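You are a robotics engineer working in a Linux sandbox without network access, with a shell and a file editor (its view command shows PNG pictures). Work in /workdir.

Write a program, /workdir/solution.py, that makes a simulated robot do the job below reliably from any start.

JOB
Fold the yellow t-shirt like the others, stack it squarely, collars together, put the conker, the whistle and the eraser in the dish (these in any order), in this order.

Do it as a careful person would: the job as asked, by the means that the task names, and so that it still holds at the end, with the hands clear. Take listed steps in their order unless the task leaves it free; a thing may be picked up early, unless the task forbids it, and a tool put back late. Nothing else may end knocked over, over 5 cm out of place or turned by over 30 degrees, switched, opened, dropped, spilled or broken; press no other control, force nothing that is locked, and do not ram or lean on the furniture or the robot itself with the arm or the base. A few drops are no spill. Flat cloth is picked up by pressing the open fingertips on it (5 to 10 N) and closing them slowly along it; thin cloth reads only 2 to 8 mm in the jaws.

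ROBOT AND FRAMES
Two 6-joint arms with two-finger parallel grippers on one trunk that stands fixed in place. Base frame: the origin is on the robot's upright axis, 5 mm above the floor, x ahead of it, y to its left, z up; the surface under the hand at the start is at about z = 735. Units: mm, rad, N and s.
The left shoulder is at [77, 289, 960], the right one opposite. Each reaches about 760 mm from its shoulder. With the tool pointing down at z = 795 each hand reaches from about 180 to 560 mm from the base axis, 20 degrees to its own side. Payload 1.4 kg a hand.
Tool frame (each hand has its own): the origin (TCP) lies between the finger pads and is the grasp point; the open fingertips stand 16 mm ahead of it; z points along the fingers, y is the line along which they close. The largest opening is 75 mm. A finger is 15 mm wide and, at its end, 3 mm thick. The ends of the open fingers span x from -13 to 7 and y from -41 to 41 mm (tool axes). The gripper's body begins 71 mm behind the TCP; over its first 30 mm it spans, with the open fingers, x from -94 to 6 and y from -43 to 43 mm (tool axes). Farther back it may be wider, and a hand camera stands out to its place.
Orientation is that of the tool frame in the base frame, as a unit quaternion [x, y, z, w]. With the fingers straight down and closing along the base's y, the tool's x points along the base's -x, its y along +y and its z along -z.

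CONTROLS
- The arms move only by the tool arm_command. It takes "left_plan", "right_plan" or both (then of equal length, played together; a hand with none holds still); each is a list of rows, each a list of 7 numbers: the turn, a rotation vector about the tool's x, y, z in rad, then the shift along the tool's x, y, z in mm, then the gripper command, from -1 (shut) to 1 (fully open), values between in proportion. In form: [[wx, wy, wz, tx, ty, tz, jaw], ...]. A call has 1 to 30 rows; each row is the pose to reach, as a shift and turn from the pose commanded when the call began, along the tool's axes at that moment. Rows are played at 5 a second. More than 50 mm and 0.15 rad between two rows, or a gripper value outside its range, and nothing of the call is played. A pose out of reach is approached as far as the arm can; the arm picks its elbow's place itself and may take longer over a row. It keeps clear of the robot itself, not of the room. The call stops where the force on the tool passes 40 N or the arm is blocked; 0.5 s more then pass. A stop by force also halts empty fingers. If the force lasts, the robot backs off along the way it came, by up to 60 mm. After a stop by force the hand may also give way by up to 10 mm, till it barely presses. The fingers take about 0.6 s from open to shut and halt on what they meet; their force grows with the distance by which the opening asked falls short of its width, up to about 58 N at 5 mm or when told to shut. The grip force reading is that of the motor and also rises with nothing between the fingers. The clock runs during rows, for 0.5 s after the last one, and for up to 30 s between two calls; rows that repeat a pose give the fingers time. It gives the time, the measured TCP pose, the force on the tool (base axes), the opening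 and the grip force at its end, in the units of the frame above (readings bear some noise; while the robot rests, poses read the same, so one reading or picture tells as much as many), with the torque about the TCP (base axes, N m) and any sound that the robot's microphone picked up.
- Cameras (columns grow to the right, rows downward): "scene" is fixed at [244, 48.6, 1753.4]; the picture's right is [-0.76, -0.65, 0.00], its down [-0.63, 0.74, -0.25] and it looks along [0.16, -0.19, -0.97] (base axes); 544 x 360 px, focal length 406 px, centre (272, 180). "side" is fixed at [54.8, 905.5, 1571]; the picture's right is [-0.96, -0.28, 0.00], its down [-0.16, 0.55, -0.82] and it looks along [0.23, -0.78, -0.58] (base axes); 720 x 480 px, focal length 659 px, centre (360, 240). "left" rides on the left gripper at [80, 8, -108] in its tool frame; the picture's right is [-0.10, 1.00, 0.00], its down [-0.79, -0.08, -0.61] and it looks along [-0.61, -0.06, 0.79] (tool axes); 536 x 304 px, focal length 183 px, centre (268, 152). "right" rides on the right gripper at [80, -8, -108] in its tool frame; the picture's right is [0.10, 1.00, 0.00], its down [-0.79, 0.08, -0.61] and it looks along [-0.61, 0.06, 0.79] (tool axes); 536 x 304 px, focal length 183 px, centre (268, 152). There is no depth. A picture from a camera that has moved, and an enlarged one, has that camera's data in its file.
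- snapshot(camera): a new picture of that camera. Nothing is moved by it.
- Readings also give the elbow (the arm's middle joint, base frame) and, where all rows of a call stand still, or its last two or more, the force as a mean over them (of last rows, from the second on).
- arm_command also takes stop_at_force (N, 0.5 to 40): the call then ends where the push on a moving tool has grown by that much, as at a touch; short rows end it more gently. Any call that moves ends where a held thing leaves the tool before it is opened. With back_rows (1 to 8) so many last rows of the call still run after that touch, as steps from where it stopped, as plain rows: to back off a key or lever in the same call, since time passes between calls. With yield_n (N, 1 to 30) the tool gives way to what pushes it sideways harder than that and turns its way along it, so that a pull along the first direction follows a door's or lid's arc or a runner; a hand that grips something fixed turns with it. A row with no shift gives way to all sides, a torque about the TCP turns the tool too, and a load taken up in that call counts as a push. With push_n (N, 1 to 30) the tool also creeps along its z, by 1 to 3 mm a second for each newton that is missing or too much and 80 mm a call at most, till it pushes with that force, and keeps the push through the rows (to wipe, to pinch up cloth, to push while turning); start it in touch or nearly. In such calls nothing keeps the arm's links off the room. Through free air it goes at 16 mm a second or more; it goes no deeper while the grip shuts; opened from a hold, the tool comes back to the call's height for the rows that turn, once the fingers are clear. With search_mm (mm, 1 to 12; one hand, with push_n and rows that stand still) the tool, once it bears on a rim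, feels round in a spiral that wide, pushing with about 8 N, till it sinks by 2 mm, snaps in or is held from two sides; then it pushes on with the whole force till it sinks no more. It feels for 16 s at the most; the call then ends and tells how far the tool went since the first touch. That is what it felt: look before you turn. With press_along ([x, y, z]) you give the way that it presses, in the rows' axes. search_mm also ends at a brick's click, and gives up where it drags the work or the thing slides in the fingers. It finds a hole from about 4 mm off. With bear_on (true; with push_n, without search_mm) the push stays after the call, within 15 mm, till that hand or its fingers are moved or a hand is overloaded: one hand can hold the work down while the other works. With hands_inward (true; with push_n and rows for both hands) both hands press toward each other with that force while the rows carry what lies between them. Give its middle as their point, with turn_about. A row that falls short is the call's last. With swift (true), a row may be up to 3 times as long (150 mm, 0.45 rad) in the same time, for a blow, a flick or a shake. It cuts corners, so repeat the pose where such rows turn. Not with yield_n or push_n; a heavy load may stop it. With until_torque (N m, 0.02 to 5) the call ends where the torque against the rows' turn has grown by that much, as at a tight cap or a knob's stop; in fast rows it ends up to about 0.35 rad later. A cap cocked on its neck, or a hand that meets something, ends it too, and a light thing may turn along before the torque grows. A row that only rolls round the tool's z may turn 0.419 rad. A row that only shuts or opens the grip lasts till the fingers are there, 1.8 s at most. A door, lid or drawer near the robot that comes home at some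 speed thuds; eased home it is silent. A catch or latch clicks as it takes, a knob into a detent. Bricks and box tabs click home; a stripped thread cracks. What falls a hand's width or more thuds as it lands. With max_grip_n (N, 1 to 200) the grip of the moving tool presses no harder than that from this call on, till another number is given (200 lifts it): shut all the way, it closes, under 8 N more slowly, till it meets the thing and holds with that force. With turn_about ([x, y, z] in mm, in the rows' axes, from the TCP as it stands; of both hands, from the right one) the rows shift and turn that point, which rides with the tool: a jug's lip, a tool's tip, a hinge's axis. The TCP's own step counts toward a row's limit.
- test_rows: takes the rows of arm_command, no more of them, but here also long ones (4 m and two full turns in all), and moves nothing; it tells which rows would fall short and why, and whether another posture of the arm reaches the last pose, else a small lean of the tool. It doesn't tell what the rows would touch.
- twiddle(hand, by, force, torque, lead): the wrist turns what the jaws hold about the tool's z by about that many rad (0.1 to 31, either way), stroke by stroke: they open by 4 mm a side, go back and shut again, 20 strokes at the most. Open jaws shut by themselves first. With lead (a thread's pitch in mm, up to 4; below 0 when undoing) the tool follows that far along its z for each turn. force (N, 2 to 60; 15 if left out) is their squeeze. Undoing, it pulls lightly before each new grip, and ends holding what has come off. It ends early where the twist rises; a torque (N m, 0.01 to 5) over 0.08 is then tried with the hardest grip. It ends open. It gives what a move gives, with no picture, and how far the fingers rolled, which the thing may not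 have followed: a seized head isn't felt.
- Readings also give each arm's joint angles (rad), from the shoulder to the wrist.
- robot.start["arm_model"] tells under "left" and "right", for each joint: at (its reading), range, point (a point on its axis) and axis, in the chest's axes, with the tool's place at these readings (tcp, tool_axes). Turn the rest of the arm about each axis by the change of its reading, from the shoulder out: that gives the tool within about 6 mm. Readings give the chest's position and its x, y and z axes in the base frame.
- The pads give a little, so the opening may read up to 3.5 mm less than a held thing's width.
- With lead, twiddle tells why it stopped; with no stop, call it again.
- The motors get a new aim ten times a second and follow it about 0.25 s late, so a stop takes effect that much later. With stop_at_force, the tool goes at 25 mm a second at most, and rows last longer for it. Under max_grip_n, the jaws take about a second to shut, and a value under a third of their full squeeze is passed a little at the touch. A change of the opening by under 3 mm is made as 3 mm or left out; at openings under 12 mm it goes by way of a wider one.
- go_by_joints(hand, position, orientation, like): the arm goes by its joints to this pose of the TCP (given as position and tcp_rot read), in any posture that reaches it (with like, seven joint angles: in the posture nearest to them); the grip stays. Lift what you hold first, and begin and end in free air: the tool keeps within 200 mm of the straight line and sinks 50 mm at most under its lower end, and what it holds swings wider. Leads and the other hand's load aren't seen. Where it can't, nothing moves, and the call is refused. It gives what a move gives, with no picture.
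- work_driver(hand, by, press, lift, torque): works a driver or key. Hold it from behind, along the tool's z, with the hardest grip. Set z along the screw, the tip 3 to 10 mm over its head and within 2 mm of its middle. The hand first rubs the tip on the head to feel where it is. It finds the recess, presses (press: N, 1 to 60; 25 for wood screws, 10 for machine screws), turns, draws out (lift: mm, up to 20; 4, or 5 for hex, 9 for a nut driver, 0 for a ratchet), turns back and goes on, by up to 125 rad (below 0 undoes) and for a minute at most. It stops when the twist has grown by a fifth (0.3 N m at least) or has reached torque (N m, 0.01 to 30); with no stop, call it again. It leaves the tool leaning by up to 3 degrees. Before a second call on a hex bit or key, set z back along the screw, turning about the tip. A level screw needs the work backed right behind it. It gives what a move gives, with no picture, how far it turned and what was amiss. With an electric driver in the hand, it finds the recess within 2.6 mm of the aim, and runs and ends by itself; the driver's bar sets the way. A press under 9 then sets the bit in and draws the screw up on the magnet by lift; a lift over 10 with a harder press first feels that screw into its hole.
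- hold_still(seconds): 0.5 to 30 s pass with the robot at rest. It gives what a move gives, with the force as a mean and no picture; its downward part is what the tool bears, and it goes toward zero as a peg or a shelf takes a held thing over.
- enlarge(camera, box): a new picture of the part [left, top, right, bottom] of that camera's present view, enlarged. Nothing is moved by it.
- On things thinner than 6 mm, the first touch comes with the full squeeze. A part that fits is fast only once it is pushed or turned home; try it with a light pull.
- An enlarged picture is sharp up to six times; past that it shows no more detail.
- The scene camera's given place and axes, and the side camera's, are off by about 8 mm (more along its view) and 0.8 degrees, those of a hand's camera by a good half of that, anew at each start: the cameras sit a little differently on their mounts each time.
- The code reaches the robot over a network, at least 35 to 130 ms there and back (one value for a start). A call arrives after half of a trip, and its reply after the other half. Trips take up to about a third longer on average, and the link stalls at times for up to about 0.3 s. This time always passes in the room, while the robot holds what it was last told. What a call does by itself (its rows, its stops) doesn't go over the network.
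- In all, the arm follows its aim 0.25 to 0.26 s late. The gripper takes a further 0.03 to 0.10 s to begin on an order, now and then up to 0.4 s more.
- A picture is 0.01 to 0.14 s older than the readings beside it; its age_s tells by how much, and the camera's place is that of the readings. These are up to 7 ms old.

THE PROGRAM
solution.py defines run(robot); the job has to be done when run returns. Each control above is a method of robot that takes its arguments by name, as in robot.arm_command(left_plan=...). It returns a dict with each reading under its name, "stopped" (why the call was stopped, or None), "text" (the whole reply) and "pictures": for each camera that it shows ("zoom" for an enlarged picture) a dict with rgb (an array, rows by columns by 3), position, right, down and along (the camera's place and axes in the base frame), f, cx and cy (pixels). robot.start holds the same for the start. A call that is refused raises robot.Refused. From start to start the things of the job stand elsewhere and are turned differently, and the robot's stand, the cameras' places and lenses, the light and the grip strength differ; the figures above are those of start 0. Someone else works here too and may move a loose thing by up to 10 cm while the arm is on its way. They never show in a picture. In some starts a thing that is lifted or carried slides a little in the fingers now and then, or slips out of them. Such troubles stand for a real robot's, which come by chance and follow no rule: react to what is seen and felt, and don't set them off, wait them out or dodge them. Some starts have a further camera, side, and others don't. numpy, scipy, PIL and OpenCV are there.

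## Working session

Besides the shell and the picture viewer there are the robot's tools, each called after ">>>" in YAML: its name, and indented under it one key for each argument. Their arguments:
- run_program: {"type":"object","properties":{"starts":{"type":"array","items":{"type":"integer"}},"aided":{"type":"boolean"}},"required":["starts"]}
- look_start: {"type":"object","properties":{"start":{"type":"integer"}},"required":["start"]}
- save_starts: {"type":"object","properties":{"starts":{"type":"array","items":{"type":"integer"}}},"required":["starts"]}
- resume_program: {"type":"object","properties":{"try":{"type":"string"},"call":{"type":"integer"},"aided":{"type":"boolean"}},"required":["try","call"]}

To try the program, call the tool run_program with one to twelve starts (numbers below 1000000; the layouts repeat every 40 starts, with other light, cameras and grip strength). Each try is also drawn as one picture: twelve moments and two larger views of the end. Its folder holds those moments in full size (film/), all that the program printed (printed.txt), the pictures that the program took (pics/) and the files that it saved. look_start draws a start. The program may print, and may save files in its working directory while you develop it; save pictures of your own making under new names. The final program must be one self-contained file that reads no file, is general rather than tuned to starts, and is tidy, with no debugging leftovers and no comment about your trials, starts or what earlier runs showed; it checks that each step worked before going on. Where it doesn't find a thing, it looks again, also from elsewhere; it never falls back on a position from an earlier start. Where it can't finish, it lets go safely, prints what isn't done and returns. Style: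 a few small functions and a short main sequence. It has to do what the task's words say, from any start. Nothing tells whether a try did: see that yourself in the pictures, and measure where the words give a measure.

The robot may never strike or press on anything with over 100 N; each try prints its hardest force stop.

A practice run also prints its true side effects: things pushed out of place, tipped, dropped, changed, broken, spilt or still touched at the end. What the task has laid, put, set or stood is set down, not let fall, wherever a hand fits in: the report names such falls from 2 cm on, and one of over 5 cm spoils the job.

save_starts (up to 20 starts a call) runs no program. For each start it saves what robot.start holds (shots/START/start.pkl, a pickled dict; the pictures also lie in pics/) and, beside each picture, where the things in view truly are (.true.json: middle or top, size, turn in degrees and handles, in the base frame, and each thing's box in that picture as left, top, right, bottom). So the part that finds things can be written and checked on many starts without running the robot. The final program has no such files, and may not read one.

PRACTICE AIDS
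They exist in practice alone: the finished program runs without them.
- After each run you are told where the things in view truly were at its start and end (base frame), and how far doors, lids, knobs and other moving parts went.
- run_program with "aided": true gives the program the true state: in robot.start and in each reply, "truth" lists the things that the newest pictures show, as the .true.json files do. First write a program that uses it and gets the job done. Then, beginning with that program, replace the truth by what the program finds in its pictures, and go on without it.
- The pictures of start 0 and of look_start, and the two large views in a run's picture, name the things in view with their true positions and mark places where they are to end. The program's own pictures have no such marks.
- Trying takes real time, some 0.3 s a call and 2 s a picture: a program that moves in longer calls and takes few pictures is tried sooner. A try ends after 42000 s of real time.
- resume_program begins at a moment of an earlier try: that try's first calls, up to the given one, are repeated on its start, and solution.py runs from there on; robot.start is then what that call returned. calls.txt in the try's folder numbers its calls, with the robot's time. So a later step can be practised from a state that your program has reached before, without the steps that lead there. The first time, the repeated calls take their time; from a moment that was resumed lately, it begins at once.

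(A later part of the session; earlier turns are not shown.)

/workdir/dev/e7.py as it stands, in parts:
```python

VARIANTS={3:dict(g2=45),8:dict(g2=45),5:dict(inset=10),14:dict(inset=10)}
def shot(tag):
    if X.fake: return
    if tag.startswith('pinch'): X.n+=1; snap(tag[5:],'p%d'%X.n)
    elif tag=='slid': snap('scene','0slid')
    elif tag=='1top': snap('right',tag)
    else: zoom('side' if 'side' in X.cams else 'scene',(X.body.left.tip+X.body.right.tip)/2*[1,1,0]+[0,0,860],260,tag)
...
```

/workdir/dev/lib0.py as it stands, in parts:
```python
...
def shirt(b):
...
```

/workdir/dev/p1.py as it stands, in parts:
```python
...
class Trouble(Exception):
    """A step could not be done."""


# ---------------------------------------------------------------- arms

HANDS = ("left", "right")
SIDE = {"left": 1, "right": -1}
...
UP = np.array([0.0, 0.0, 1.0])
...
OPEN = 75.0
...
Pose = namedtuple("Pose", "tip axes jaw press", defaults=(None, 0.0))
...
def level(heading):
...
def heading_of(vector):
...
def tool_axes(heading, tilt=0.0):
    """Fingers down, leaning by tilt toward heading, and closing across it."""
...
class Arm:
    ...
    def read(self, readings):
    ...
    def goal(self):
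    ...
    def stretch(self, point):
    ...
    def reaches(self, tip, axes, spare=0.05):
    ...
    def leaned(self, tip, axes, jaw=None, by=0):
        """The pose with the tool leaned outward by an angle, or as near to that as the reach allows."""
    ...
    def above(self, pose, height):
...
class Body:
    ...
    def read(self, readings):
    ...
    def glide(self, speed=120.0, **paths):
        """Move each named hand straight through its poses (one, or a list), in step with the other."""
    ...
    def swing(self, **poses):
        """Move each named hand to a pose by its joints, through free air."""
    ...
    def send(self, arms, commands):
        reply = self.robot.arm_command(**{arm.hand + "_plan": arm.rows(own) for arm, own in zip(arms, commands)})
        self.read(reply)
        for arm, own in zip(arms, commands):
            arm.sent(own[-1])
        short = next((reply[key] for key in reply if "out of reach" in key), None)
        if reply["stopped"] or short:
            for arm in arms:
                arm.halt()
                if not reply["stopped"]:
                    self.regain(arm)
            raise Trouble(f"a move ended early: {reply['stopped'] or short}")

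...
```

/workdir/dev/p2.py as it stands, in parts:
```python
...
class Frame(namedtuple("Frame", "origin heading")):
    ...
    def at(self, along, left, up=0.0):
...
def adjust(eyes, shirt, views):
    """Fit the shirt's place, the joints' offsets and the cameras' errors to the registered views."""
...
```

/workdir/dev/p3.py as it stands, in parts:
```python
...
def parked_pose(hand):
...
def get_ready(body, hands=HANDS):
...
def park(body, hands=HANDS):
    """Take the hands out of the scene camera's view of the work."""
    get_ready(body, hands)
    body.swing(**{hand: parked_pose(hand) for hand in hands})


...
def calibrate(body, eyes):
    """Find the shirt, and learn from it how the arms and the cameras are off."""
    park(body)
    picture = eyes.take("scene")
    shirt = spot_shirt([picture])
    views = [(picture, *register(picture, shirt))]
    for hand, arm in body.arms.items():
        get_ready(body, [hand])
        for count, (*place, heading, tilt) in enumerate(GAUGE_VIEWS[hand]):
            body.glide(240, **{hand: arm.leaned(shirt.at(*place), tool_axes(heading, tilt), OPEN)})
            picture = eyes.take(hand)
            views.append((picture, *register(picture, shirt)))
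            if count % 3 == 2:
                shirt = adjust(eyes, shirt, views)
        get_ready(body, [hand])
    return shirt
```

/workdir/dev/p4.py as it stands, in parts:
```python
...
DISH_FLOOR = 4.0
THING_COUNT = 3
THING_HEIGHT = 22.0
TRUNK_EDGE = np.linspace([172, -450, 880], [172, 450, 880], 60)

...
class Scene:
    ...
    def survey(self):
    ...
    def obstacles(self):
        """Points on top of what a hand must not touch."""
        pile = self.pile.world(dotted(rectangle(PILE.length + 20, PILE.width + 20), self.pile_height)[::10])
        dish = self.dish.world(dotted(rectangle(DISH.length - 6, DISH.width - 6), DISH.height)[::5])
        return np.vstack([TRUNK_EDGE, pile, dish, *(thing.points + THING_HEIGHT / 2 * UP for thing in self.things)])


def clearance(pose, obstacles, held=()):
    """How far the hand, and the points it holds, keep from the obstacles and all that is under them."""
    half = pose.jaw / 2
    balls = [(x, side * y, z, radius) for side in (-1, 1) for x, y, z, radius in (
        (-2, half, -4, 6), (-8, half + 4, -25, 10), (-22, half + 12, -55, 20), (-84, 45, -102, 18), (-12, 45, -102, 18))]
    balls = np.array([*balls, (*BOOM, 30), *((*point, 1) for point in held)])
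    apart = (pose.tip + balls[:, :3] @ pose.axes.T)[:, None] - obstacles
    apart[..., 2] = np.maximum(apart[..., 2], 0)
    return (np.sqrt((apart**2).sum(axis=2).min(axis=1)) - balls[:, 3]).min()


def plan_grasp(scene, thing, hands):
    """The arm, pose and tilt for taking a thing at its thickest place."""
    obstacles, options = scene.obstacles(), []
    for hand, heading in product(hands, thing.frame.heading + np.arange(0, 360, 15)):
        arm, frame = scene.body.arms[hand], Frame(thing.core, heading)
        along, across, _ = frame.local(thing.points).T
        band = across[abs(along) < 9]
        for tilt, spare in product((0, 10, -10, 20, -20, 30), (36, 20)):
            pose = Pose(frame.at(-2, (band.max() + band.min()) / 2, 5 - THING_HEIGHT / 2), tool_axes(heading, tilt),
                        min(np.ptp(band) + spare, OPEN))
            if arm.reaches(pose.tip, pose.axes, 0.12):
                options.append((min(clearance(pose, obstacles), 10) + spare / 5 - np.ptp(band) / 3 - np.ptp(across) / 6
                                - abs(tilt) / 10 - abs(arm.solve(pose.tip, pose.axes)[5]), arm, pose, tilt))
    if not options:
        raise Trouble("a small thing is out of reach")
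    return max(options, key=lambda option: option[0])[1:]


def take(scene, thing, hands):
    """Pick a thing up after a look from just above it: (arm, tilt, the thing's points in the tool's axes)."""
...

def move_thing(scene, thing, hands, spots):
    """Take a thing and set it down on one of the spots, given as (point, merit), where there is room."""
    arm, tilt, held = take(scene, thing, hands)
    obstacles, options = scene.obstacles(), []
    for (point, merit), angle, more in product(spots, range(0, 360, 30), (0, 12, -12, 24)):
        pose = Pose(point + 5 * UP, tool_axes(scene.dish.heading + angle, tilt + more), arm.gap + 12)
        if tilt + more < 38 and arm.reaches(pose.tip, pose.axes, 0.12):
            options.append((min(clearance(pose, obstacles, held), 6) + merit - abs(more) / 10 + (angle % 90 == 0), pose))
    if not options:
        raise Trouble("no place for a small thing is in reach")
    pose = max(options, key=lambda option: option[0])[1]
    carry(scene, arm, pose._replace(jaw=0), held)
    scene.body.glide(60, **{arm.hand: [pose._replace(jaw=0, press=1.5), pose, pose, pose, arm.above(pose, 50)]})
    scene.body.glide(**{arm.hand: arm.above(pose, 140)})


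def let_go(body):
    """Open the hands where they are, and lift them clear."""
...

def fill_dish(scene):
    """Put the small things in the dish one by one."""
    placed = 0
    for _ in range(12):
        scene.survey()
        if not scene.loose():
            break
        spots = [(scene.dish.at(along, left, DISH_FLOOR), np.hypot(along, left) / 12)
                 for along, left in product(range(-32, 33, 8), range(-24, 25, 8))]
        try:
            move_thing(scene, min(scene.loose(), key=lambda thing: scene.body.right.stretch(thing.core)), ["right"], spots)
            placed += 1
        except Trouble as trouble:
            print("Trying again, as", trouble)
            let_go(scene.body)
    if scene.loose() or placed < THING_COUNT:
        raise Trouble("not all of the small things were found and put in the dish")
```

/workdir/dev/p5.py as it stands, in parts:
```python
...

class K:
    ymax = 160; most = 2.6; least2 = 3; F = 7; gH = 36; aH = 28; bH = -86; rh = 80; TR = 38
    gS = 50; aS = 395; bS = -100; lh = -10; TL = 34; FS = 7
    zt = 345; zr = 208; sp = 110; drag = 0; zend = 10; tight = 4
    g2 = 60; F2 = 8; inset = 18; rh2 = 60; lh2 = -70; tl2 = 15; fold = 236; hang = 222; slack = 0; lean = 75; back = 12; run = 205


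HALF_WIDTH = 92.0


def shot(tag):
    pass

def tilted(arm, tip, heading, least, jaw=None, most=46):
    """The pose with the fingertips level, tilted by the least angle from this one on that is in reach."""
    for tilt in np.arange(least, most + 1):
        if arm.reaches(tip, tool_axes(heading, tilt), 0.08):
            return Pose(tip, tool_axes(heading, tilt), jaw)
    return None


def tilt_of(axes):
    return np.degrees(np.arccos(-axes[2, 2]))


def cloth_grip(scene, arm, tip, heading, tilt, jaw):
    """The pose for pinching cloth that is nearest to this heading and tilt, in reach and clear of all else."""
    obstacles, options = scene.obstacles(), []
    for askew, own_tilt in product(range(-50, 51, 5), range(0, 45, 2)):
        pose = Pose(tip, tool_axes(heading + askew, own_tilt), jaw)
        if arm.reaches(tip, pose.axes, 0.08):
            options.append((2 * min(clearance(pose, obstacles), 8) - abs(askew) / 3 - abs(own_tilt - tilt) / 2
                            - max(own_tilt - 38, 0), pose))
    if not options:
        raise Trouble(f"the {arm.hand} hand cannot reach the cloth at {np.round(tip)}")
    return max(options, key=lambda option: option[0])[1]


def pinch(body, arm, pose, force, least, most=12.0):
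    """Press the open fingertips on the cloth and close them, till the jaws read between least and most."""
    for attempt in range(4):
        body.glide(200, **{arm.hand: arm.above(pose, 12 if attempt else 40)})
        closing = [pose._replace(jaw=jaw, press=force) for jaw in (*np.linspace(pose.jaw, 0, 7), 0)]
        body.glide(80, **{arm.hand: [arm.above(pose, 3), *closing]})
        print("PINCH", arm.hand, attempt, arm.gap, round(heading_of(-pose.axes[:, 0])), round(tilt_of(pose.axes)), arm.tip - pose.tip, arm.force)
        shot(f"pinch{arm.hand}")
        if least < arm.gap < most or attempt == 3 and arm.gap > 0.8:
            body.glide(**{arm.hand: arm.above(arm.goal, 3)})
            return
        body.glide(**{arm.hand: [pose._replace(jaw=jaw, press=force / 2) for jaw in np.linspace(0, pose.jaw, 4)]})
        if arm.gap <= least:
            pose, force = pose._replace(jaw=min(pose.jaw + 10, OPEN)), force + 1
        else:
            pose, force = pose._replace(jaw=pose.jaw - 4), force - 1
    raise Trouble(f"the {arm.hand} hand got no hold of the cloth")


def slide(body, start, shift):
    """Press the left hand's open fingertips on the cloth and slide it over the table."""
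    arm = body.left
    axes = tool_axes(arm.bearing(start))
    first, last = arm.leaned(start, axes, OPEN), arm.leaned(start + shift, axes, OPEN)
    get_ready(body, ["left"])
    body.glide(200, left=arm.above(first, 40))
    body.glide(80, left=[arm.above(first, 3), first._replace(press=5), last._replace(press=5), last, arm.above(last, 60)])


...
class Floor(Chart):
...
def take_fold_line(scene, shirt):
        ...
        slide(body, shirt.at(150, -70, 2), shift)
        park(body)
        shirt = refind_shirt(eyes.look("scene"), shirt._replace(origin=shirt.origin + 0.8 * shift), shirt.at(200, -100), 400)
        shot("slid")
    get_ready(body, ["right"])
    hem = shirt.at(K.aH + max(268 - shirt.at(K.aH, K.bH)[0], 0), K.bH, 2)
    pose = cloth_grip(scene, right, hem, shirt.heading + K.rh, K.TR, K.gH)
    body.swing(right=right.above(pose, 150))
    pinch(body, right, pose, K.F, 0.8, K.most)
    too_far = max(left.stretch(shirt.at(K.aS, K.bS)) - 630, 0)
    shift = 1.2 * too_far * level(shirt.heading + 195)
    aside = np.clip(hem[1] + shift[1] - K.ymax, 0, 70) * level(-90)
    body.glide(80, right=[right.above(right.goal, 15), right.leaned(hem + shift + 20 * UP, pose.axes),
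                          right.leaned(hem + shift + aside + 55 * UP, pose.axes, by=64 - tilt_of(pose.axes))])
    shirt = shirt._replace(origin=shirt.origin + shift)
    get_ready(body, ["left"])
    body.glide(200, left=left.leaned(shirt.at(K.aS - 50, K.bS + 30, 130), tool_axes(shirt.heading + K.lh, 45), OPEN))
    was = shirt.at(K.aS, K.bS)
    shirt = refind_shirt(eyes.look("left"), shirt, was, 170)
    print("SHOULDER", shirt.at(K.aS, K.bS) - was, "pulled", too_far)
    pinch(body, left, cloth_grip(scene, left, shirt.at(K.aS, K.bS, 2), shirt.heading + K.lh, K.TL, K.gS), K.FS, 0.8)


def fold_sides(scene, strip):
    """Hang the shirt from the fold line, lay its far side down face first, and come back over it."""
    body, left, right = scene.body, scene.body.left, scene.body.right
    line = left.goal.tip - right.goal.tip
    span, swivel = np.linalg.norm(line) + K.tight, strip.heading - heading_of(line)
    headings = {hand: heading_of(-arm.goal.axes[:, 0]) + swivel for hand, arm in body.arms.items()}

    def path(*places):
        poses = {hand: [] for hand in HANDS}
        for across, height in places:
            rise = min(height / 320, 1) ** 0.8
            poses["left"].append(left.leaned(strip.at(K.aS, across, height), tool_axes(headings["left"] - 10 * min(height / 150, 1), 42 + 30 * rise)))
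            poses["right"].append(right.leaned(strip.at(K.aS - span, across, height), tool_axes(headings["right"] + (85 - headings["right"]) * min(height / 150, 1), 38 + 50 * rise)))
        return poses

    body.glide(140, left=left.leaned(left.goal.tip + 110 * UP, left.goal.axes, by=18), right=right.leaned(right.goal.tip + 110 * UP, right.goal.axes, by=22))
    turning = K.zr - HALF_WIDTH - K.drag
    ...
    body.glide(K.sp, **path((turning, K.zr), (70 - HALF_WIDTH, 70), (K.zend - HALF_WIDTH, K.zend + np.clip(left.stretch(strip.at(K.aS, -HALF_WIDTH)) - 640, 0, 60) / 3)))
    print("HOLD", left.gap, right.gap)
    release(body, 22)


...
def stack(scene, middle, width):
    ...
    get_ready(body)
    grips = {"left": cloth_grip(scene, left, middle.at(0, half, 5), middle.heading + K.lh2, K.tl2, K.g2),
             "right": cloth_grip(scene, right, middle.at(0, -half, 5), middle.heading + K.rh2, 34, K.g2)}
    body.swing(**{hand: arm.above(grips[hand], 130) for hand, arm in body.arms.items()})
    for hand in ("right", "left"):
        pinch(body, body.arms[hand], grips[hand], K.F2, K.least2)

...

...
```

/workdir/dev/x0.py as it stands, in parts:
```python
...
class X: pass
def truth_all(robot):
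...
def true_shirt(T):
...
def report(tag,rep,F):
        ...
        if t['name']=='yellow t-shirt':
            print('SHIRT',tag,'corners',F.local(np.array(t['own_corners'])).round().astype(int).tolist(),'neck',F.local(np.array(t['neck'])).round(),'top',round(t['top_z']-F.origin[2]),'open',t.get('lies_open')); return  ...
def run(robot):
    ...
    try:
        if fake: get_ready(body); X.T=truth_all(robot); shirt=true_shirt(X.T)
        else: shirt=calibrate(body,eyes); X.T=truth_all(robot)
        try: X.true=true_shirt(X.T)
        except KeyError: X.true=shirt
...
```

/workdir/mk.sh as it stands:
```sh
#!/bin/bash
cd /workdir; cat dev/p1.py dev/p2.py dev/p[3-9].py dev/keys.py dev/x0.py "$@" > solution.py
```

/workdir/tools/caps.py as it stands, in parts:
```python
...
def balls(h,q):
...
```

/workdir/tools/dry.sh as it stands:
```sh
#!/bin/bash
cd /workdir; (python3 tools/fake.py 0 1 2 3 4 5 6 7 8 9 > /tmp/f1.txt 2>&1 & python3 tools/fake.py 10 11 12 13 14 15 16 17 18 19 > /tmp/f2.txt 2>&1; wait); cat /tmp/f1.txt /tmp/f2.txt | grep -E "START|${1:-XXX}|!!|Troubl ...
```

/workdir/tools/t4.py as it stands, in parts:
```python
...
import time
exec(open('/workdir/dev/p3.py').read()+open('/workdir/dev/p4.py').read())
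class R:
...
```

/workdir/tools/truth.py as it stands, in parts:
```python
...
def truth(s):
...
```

View /workdir/view/a.png

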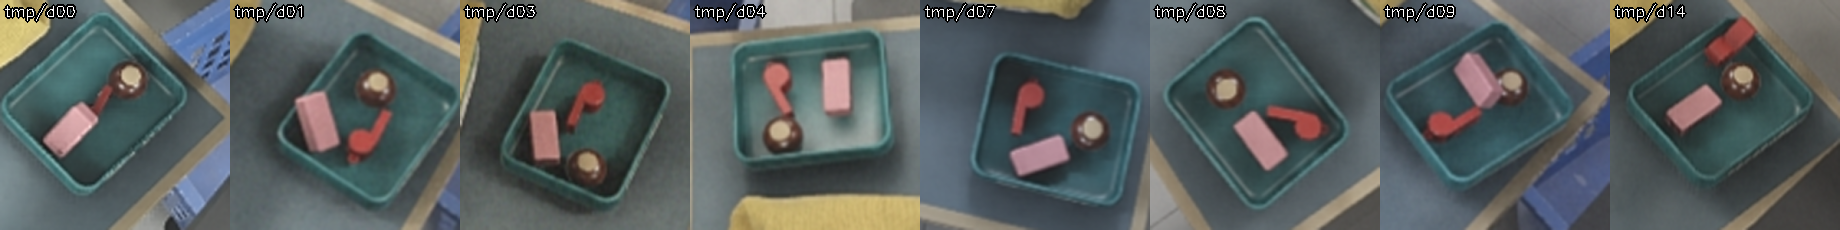

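View /workdir/view/b.png

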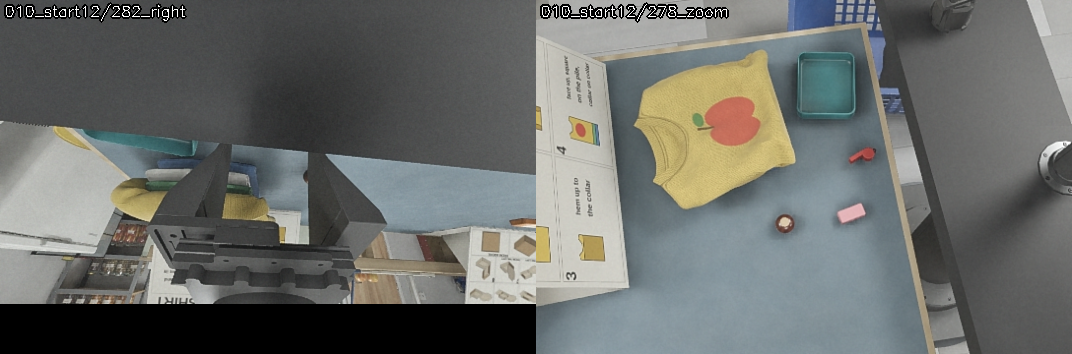

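```bash
cd /workdir && python3 - <<'E'
import re
def sub(f,a,b,new):
    s=open(f).read(); i=s.index(a); j=s.index(b,i) if b else len(s); open(f,'w').write(s[:i]+new+s[j:])
def rep(f,a,b):
    s=open(f).read(); assert a in s,a; open(f,'w').write(s.replace(a,b))
open('/workdir/tools/ed.py','w').write('''def sub(f,a,b,new):
    f='/workdir/dev/'+f+'.py'; s=open(f).read(); i=s.index(a); j=s.index(b,i) if b else len(s); open(f,'w').write(s[:i]+new+s[j:])
def rep(f,a,b):
    f='/workdir/dev/'+f+'.py'; s=open(f).read(); assert a in s,a; open(f,'w').write(s.replace(a,b))
''')
rep('dev/p3.py',"""                shirt = adjust(eyes, shirt, views)
        get_ready(body, [hand])""","""                shirt = adjust(eyes, shirt, views)
        park(body, [hand])""")
rep('dev/p3.py','''    get_ready(body, hands)
    body.swing(**{hand: parked_pose(hand) for hand in hands})''','''    hands = [hand for hand in hands if np.linalg.norm(body.arms[hand].tip - parked_pose(hand).tip) > 40]
    if hands:
        get_ready(body, hands)
        body.swing(**{hand: parked_pose(hand) for hand in hands})''')
# things
rep('dev/p4.py',"TRUNK_EDGE = np.linspace([172, -450, 880], [172, 450, 880], 60)","TRUNK_FRONT = 172.0")
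rep('dev/p4.py',"np.vstack([TRUNK_EDGE, pile","np.vstack([pile")
sub('dev/p4.py',"    apart = (pose.tip + balls","def plan_grasp",'''    centres = pose.tip + balls[:, :3] @ pose.axes.T
    apart = centres[:, None] - obstacles
    apart[..., 2] = np.maximum(apart[..., 2], 0)
    return (np.minimum(np.sqrt((apart**2).sum(axis=2).min(axis=1)), centres[:, 0] - TRUNK_FRONT) - balls[:, 3]).min()


''')
rep('dev/p4.py',"keep from the obstacles and all that is under them","keep from the trunk, the obstacles and all under them")
sub('dev/p4.py',"def move_thing","    if not options:\n        raise Trouble(\"no place",'''def move_thing(scene, thing, hands, spots):
    """Take a thing and set it down on one of the spots, given as (point, merit), where there is room."""
    arm, tilt, held = take(scene, thing, hands)
    middle = (held.min(axis=0) + held.max(axis=0)) / 2
    obstacles, options = scene.obstacles(), []
    for (point, merit), angle, more in product(spots, range(0, 360, 15), (0, 12, -12, 24)):
        axes = tool_axes(scene.dish.heading + angle, tilt + more)
        pose = Pose(point - axes @ middle * [1, 1, 0] + 5 * UP, axes, arm.gap + 12)
        if tilt + more < 38 and arm.reaches(pose.tip, axes, 0.12):
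            across = np.ptp(held @ axes.T @ level(scene.dish.heading + 90))
            options.append((min(clearance(pose, obstacles, held), 8) + merit - abs(more) / 10 - across / 3, pose))
''')
sub('dev/p4.py',"def fill_dish",None,'''def dish_spots(dish, thing):
    """Places in the dish: the long things lie side by side at one end, the round one at the other."""
    slots = [(-21, -20), (-21, 20)] if thing.length > 1.4 * thing.width else [(31, 0)]
    return [(dish.at(along + ahead, left + aside, DISH_FLOOR), -np.hypot(ahead, aside) / 3)
            for (along, left), ahead, aside in product(slots, (-4, 0, 4), (-4, 0, 4))]


def fill_dish(scene):
    """Put the small things in the dish one by one."""
    placed = failed = 0
    for _ in range(12):
        scene.survey()
        loose = sorted(scene.loose(), key=lambda thing: scene.body.right.stretch(thing.core))
        if not loose:
            break
        try:
            thing = loose[failed % len(loose)]
            print("THING", thing.core, round(thing.length), round(thing.width))
            move_thing(scene, thing, ["right"], dish_spots(scene.dish, thing))
            placed += 1
        except Trouble as trouble:
            print("Trying again, as", trouble)
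            failed += 1
            let_go(scene.body)
    if scene.loose() or placed < THING_COUNT:
        raise Trouble("not all of the small things were found and put in the dish")
''')
# cloth
sub('dev/p5.py',"class K:","def shot",'''class K:
    ymax = 160; F = 7; gH = 44; aH = 32; bH = -62; rh = 85; TR = 38
    gS = 50; aS = 395; bS = -85; lh = -10; TL = 34; FS = 7
    zt = 335; zr = 170; taper = 10; eff = -64; sp = 110; zend = 10; tight = 4
    least2 = 3; rows = 7; g2 = 75; F2 = 9; inset = 22; rh2 = 60; lh2 = -70; tl2 = 15; tr2 = 26; fold = 220; hang = 208; slack = 0; lean = 75; back = 20; run = 193


HALF_WIDTH = 84.0


''')
sub('dev/p5.py',"def tilted","def tilt_of","")
sub('dev/p5.py',"def pinch","def slide",'''def pinch(body, force, least, **poses):
    """Press the open fingertips on the cloth and close them, again if the jaws then read under least."""
    arms = body.arms
    for attempt in range(3):
        body.glide(200, **{hand: arms[hand].above(pose, 12 if attempt else 40) for hand, pose in poses.items()})
        closing = {hand: [arms[hand].above(pose, 3), *(pose._replace(jaw=jaw, press=force) for jaw in (*np.linspace(pose.jaw, 0, K.rows), 0))]
                   for hand, pose in poses.items()}
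        try:
            body.glide(80, **closing)
        except Slipped:
            body.glide(80, **{hand: path[-1:] * 4 for hand, path in closing.items()})
        gaps = {hand: (arms[hand].gap, arms[hand].tip - pose.tip) for hand, pose in poses.items()}
        body.glide(**{hand: arms[hand].above(arms[hand].goal, 3) for hand in poses})
        for hand, pose in poses.items():
            print("PINCH", hand, attempt, gaps[hand][0], arms[hand].gap, round(heading_of(-pose.axes[:, 0])), round(tilt_of(pose.axes)), gaps[hand][1].round())
            shot(f"pinch{hand}")
        poses = {hand: pose for hand, pose in poses.items() if arms[hand].gap < (least if attempt < 2 else 0.8)}
        if not poses:
            return
        body.glide(**{hand: [pose._replace(jaw=jaw, press=force / 2) for jaw in np.linspace(0, pose.jaw, 4)] for hand, pose in poses.items()})
        poses, force = {hand: pose._replace(jaw=min(pose.jaw + 10, OPEN)) for hand, pose in poses.items()}, force + 1
    raise Trouble("the fingers got no hold of the cloth")


''')
rep('dev/p5.py',"pinch(body, right, pose, K.F, 0.8, K.most)","pinch(body, K.F, 0.8, right=pose)")
rep('dev/p5.py',"pinch(body, left, cloth_grip(scene, left, shirt.at(K.aS, K.bS, 2), shirt.heading + K.lh, K.TL, K.gS), K.FS, 0.8)","pinch(body, K.FS, 0.8, left=cloth_grip(scene, left, shirt.at(K.aS, K.bS, 2), shirt.heading + K.lh, K.TL, K.gS))")
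rep('dev/p5.py','''    for hand in ("right", "left"):
        pinch(body, body.arms[hand], grips[hand], K.F2, K.least2)''',"    pinch(body, K.F2, K.least2, **grips)")
rep('dev/p5.py',"middle.at(0, half, 5)","middle.at(0, half, 3)"); rep('dev/p5.py',"middle.at(0, -half, 5), middle.heading + K.rh2, 34","middle.at(0, -half, 3), middle.heading + K.rh2, K.tr2")
rep('dev/p5.py',"strip.at(K.aS - span, across, height)","strip.at(K.aS - span, across - K.taper * min(height / K.zr, 1), height - K.taper * min(height / K.zr, 1))")
sub('dev/p5.py',"    body.glide(140, left=left.leaned(left.goal.tip + 110","    print(\"HOLD\"",'''    body.glide(140, **{hand: arm.leaned(arm.goal.tip * [1, 1, 0] + (scene.height + 120) * UP, arm.goal.axes, by=by)
                       for (hand, arm), by in zip(body.arms.items(), (20, 5))})
    turning = K.eff + K.zr - K.zend
    body.glide(160, **path((turning + K.zr - K.zt - 10, K.zt)))
    shot("1top")
    body.glide(K.sp, **path((turning, K.zr), (K.eff + 60, 70), (K.eff, K.zend + np.clip(left.stretch(strip.at(K.aS, K.eff)) - 640, 0, 60) / 3)))
''')
rep('dev/p1.py','''    """A step could not be done."""
''','''    """A step could not be done."""


class Slipped(Trouble):
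    """A move ended as something slid out of the fingers."""
''')
rep('dev/p1.py','''            raise Trouble(f"a move ended early: {reply['stopped'] or short}")''','''            why = reply["stopped"] or short
            raise (Slipped if "left the tool" in why else Trouble)(f"a move ended early: {why}")''')
rep('dev/x0.py',"        if fake: get_ready(body); X.T=truth_all(robot); shirt=true_shirt(X.T)","""        if fake:
            global spot_shirt,register,adjust
            X.T=truth_all(robot); spot_shirt=lambda p:true_shirt(X.T); register=lambda *a:(); adjust=lambda e,s,v:s; shirt=calibrate(body,eyes)""")
rep('dev/x0.py',"t.get('lies_open')); return t","t.get('lies_open'),'size',t.get('size')); pickle.dump(rep['truth'],open(tag+'.pkl','wb')); return t")
sub('dev/e7.py',"VARIANTS=","\n","VARIANTS={0:dict(inset=30),7:dict(inset=30),14:dict(inset=30,rows=12),1:dict(rows=12),3:dict(F2=12),12:dict(F2=12,inset=30),8:dict(F2=6.5),5:dict(aH=50),2:dict(bH=-70,gH=30,aH=26)}")
E
./mk.sh dev/e7.py; tools/dry.sh "FAR -"; python3 -c "
import sys; sys.path[:0]=['tools']
from truth import *
T=truth(0); print(T['yellow t-shirt']); print(T['folded green t-shirt']); print(T['dish'])"
```

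```text
START 0|!!ARMS stack swing -1 bodyA bodyA 11 of 12 [484.5 217.8 880.7] [478.5 100.  879.4]|!!ARMS stack pinch 0 bodyA bodyA 0 of 3 [476.5 219.3 785.8] [474.5  96.1 783. ]|!!ARMS stack pinch 3 bodyA bodyA 0 of 14 [454.1 223.4 723.3] [445.   66.9 697.2]|!!ARMS stack pinch 2 bodyA bodyA 3 of 4 [476.8 219.3 756.4] [474.5  96.1 753.4]|!!ARMS stack follow 0 bodyA bodyA 0 of 12 [ 465.6  223.  1054.3] [ 468.7   88.7 1055.5]
S 1|!!ARMS stack swing 9 bodyA bodyA 11 of 12 [552.  212.2 878.5] [541.7  92.5 877.6]|!!ARMS stack pinch 4 bodyA bodyA 2 of 3 [550.6 212.4 783.4] [542.2  92.3 787.7]|!!ARMS stack pinch 4 bodyA bodyA 0 of 19 [526.5 216.5 712.1] [500.1  56.9 683.5]|!!ARMS stack pinch 5 bodyA bodyA 3 of 4 [550.7 212.4 753.7] [538.3  89.3 751.2]|FAR -22.0|!!ARMS stack follow 7 bodyA bodyA 0 of 12 [ 538.6  215.8 1053.4] [ 533.7   83.7 1055.3]
S 2|!!ARMS stack swing 9 bodyA bodyA 15 of 16 [518.5 228.1 892. ] [516.4 108.3 890.8]|!!ARMS stack pinch 0 bodyA bodyA 2 of 3 [516.5 228.4 797.1] [514.9 106.1 799.6]|!!ARMS stack pinch 0 bodyA bodyA 0 of 19 [493.6 231.7 730. ] [479.7  73.2 699.4]|!!ARMS stack pinch 2 bodyA bodyA 3 of 4 [516.6 228.4 767.4] [513.5 104.9 763.9]|FAR -56.0|!!ARMS stack follow 5 bodyA bodyA 0 of 12 [ 504.4  231.7 1065.8] [ 508.5   98.8 1068.1]
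S 3|!!ARMS stack swing 9 bodyA bodyA 16 of 17 [511.3 242.3 889.2] [507.7 122.1 887.7]|!!ARMS stack pinch 3 bodyA bodyA 2 of 3 [509.1 242.6 794.3] [506.4 120.3 794.3]|!!ARMS stack pinch 1 bodyA bodyA 2 of 21 [478.6 246.1 720.2] [461.4  75.9 682.7]|!!ARMS stack pinch 0 bodyA bodyA 5 of 6 [509.2 242.5 764.6] [506.1 119.8 764.2]|!!ARMS stack follow 6 bodyA bodyA 0 of 12 [ 497.1  245.5 1062.7] [ 500.   112.7 1065.1]
S 4|!!ARMS stack swing 12 bodyA bodyA 16 of 17 [485.1 278.  886.8] [476.4 157.6 884.7]|!!ARMS stack pinch 4 bodyA bodyA 2 of 3 [477.  278.4 791.9] [475.1 155.8 791.2]|!!ARMS stack pinch 2 bodyA bodyA 2 of 21 [448.  279.5 723.1] [432.8 107.6 678.7]|!!ARMS stack pinch 1 bodyA bodyA 5 of 6 [477.2 278.4 762.4] [474.9 155.2 761. ]|!!ARMS stack follow 6 bodyA bodyA 0 of 12 [ 466.1  280.6 1061.9] [ 469.3  148.  1062.2]
S 5|!!ARMS stack swing 5 bodyA bodyA 13 of 14 [508.9 237.7 888.2] [506.7 118.9 886.8]|!!ARMS stack pinch -1 bodyA bodyA 2 of 3 [506.6 238.  793.3] [505.5 117.1 793.4]|!!ARMS stack pinch 1 bodyA bodyA 0 of 21 [476.1 241.9 719.5] [457.8  70.8 679.2]|!!ARMS stack pinch 1 bodyA bodyA 5 of 6 [506.7 238.  763.7] [503.5 115.4 760.1]|FAR -16.0|!!ARMS stack follow 5 bodyA bodyA 0 of 12 [ 494.7  241.1 1061.7] [ 498.8  109.1 1064.1]
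S 6|!!ARMS stack pinch 6 bodyA bodyA 2 of 3 [461.4 293.8 787.3] [469.8 173.7 789.6]|!!ARMS stack pinch 4 bodyA bodyA 2 of 21 [432.7 293.8 720.7] [425.5 120.4 670.9]|!!ARMS stack pinch 3 bodyA bodyA 5 of 6 [461.7 293.8 757.8] [468.1 171.6 756.6]|!!ARMS stack follow 8 bodyA bodyA 0 of 12 [ 451.6  295.6 1059.3] [ 463.1  164.3 1057.3]
S 7|!!ARMS stack swing 5 bodyA bodyA 12 of 13 [534.5 225.2 879.8] [515.3 107.9 878.9]|!!ARMS stack pinch -1 bodyA bodyA 2 of 3 [532.7 225.5 784.8] [514.6 107.  786.9]|!!ARMS stack pinch -3 bodyA bodyA 2 of 21 [501.3 230.  706.8] [468.2  64.3 676.3]|!!ARMS stack pinch -4 bodyA bodyA 5 of 6 [532.8 225.4 755.1] [513.5 105.9 755.7]|!!ARMS stack follow 4 bodyA bodyA 0 of 12 [ 520.7  228.7 1054.1] [ 506.7   99.  1056. ]
S 8|!!ARMS stack swing 1 bodyA bodyA 16 of 17 [474.1 247.8 894. ] [466.8 129.8 892.2]|!!ARMS stack pinch -2 bodyA bodyA 2 of 3 [466.1 248.9 799.1] [465.4 128.1 798.9]|!!ARMS stack pinch 0 bodyA bodyA 0 of 18 [450.5 250.6 743.6] [446.8 107.6 723.3]|!!ARMS stack pinch 3 bodyA bodyA 2 of 3 [466.3 248.8 769.5] [465.6 128.1 768. ]|!!ARMS stack follow -2 bodyA bodyA 0 of 12 [ 456.2  251.7 1072.1] [ 458.1  119.  1068.7]
S 9|!!ARMS stack swing 8 bodyA bodyA 17 of 18 [469.2 264.3 879. ] [474.7 144.5 876.9]|!!ARMS stack pinch 0 bodyA bodyA 2 of 3 [460.8 265.  784.3] [474.5 143.7 785.6]|!!ARMS stack pinch -1 bodyA bodyA 2 of 18 [444.8 266.2 729.6] [452.3 118.5 705.4]|!!ARMS stack pinch -1 bodyA bodyA 2 of 3 [461.2 265.  754.8] [473.4 142.2 753.9]|!!ARMS stack follow 6 bodyA bodyA 0 of 12 [ 450.9  267.5 1055.2] [ 467.5  134.1 1054. ]
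S 10|!!REACH calibrate right [473.5 -71.8 864.6] [ 0.5  1.2  0.   0.4  1.5  1.6 -0.2] 513.4974278764887|!!ARMS stack swing 12 bodyA bodyA 13 of 14 [510.3 226.1 876.2] [507.4  91.4 875.2]|!!ARMS stack pinch 9 bodyA bodyA 2 of 3 [506.2 226.8 781.3] [506.   89.9 782.2]|!!ARMS stack pinch 8 bodyA bodyA 0 of 14 [482.8 230.4 715.7] [475.8  62.  693.6]|!!ARMS stack pinch 9 bodyA bodyA 3 of 4 [506.5 226.8 751.8] [505.3  89.1 751.3]|FAR -20.0|!!ARMS stack follow 13 bodyA bodyA 0 of 12 [ 494.7  230.1 1049.7] [ 498.1   81.3 1051.8]
S 11|!!ARMS stack pinch 15 bodyA bodyA 0 of 14 [432.7 279.1 727.9] [443.9 107.5 694.6]|!!ARMS stack pinch 14 bodyA bodyA 3 of 4 [454.7 278.2 757.9] [473.  140.4 756.6]
S 12|!!ARMS stack swing -1 bodyA bodyA 11 of 12 [461.4 224.9 886.1] [475.  108.8 884.3]|!!ARMS stack pinch -1 bodyA bodyA 0 of 3 [453.2 226.5 791.3] [473.7 107.  791. ]|!!ARMS stack pinch 3 bodyA bodyA 1 of 16 [424.  231.6 724.8] [434.5  66.3 687.7]|!!ARMS stack pinch 4 bodyA bodyA 5 of 6 [453.5 226.4 761.8] [471.7 105.1 757.9]|!!ARMS stack follow 0 bodyA bodyA 0 of 12 [ 443.9  229.6 1064.3] [ 466.1   97.1 1060.6]
S 13|!!ARMS stack swing -1 bodyA bodyA 11 of 12 [483.5 186.8 881.7] [478.7  70.9 880.6]|!!ARMS stack pinch 1 bodyA bodyA 0 of 3 [475.8 188.9 786.7] [473.6  66.6 784.4]|!!ARMS stack pinch 2 bodyA bodyA 2 of 16 [445.8 196.5 716.1] [432.9  29.1 688.9]|!!ARMS stack pinch 2 bodyA bodyA 5 of 6 [476.  188.8 757.2] [473.7  66.7 755. ]|!!ARMS stack follow 0 bodyA bodyA 0 of 12 [ 464.8  193.2 1054.7] [ 468.    59.2 1056.2]
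S 14|!!ARMS stack swing 0 bodyA bodyA 11 of 12 [483.8 187.5 877.7] [479.   70.5 876.7]|!!ARMS stack pinch 2 bodyA bodyA 0 of 3 [475.9 189.6 782.7] [473.9  66.1 780.4]|!!ARMS stack pinch 2 bodyA bodyA 0 of 21 [445.8 197.2 712.2] [432.8  28.4 685.1]|!!ARMS stack pinch 2 bodyA bodyA 5 of 6 [476.2 189.5 753.3] [474.   66.2 751. ]|!!ARMS stack follow 0 bodyA bodyA 0 of 12 [ 464.9  193.9 1050.3] [ 468.3   58.8 1052.2]
S 15|!!ARMS stack swing 4 bodyA bodyA 15 of 16 [484.4 257.9 887.8] [476.7 139.1 886. ]|!!ARMS stack pinch -3 bodyA bodyA 2 of 3 [476.4 258.7 792.9] [475.5 137.4 792.6]|!!ARMS stack pinch 0 bodyA bodyA 0 of 21 [447.2 261.2 723.9] [432.   90.2 681.3]|!!ARMS stack pinch 0 bodyA bodyA 5 of 6 [476.6 258.7 763.4] [473.6 135.5 759.3]|!!ARMS stack follow 4 bodyA bodyA 0 of 12 [ 465.6  261.4 1062.9] [ 468.7  128.8 1062.9]
S 16|!!ARMS stack swing -1 bodyA bodyA 12 of 13 [484.4 207.1 893.7] [478.7  89.9 892.5]|!!ARMS stack pinch 0 bodyA bodyA 0 of 3 [476.7 208.8 798.8] [474.6  86.1 796.1]|!!ARMS stack pinch 2 bodyA bodyA 0 of 21 [447.5 214.8 728.4] [435.4  48.2 697.7]|!!ARMS stack pinch 2 bodyA bodyA 5 of 6 [476.9 208.8 769.1] [474.5  86.  766.3]|!!ARMS stack follow 0 bodyA bodyA 0 of 12 [ 465.9  212.7 1068.7] [ 468.6   78.5 1068.4]
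S 17|!!ARMS stack swing 2 bodyA bodyA 12 of 13 [514.7 235.4 893.1] [495.4 118.3 892. ]|!!ARMS stack pinch -4 bodyA bodyA 2 of 3 [512.7 235.7 798.2] [494.  116.7 798.6]|!!ARMS stack pinch -4 bodyA bodyA 1 of 21 [482.9 239.5 723.3] [452.4  75.9 691.1]|!!ARMS stack pinch -1 bodyA bodyA 5 of 6 [512.7 235.7 768.4] [493.1 115.7 766.8]|!!ARMS stack follow 2 bodyA bodyA 0 of 12 [ 500.5  238.9 1066.8] [ 486.5  108.7 1068.9]
S 18|!!ARMS stack swing -1 bodyA bodyA 11 of 12 [483.7 187.  881.7] [478.9  71.  880.6]|!!ARMS stack pinch 1 bodyA bodyA 0 of 3 [475.9 189.1 786.7] [473.8  66.7 784.4]|!!ARMS stack pinch 2 bodyA bodyA 2 of 21 [446.  196.7 716.1] [433.   29.2 688.9]|!!ARMS stack pinch 2 bodyA bodyA 5 of 6 [476.2 189.  757.2] [473.8  66.8 755. ]|!!ARMS stack follow 0 bodyA bodyA 0 of 12 [ 464.9  193.5 1054.7] [ 468.1   59.3 1056.2]
S 19|!!ARMS stack swing 10 bodyA bodyA 20 of 21 [464.2 289.  889.1] [472.2 170.4 886.5]|!!ARMS stack pinch 3 bodyA bodyA 2 of 3 [455.9 289.3 794.3] [471.  168.5 793.2]|!!ARMS stack pinch 2 bodyA bodyA 2 of 21 [427.4 289.7 728.3] [428.2 117.7 677.5]|!!ARMS stack pinch 1 bodyA bodyA 5 of 6 [456.1 289.3 764.8] [470.8 168.  763. ]|!!ARMS stack follow 8 bodyA bodyA 0 of 12 [ 446.4  291.2 1068.3] [ 465.7  160.9 1064.3]|{'name': 'yellow t-shirt', 'centre': [524.0, 205.0, 737.0], 'corners': [[266.0, 82.0, 737.0], [592.0, -64.0, 738.0], [681.0, 433.0, 738.0], [325.0, 410.0, 737.0]], 'top_z': 743.0, 'own_corners': [[325.0, 410.0, 737.0], [266.0, 82.0, 737.0], [592.0, -64.0, 738.0], [681.0, 433.0, 738.0]], 'lies_open': 1.0, 'neck': [723.0, 169.0, 737.0], 'box': [227, 24, 455, 203]}
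{'name': 'folded green t-shirt', 'centre': [486.0, -241.0, 787.0], 'size': [189.0, 229.0, 21.0], 'yaw': -100.0, 'tilt': 0, 'foot_top_z': [777.0, 797.0], 'box': [27, 139, 163, 211]}
{'name': 'dish', 'centre': [281.0, -281.0, 749.0], 'size': [125.0, 105.0, 28.0], 'yaw': -96.0, 'tilt': 0, 'foot_top_z': [735.0, 763.0], 'box': [0, 40, 71, 120]}
```

```bash
cd /workdir && cat > tools/dry.sh <<'E'
#!/bin/bash
cd /workdir; (python3 tools/fake.py 0 1 2 3 4 5 6 7 8 9 > /tmp/f1.txt 2>&1 & python3 tools/fake.py 10 11 12 13 14 15 16 17 18 19 > /tmp/f2.txt 2>&1; wait); cat /tmp/f1.txt /tmp/f2.txt | python3 -c "
import sys,re,collections
R=collections.defaultdict(dict)
for l in sys.stdin:
    l=l.strip()
    if l.startswith('START'): s=int(l.split()[1]); continue
    m=re.match(r'!!(ARMS|BEAM|TABLE) ([a-z_ <>]*) (-?\d+) ([a-zA-Z12]+(?: [a-zA-Z][a-zA-Z12]*)?)',l)
    if m: k=m[1]+' '+m[2]+': '+m[4]; R[k][s]=min(R[k].get(s,99),int(m[3]))
    elif re.search(r'!!|Trouble:|Error|Trying|${1:-XXX}',l): R[l[:90]][s]=R[l[:90]].get(s,0)+1
for k,v in R.items(): print(k,v)
"
E
sed -i 's/tl2 = 15; tr2 = 26/tl2 = 26; tr2 = 28/' dev/p5.py; sed -i 's/inset=30/inset=30,tl2=30,tr2=30/g' dev/e7.py; ./mk.sh dev/e7.py; tools/dry.sh
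```

```text
!!REACH calibrate right [473.5 -71.8 864.6] [ 0.5  1.2  0.   0.4  1.5  1.6 -0.2] 513.49742 {10: 1}
```

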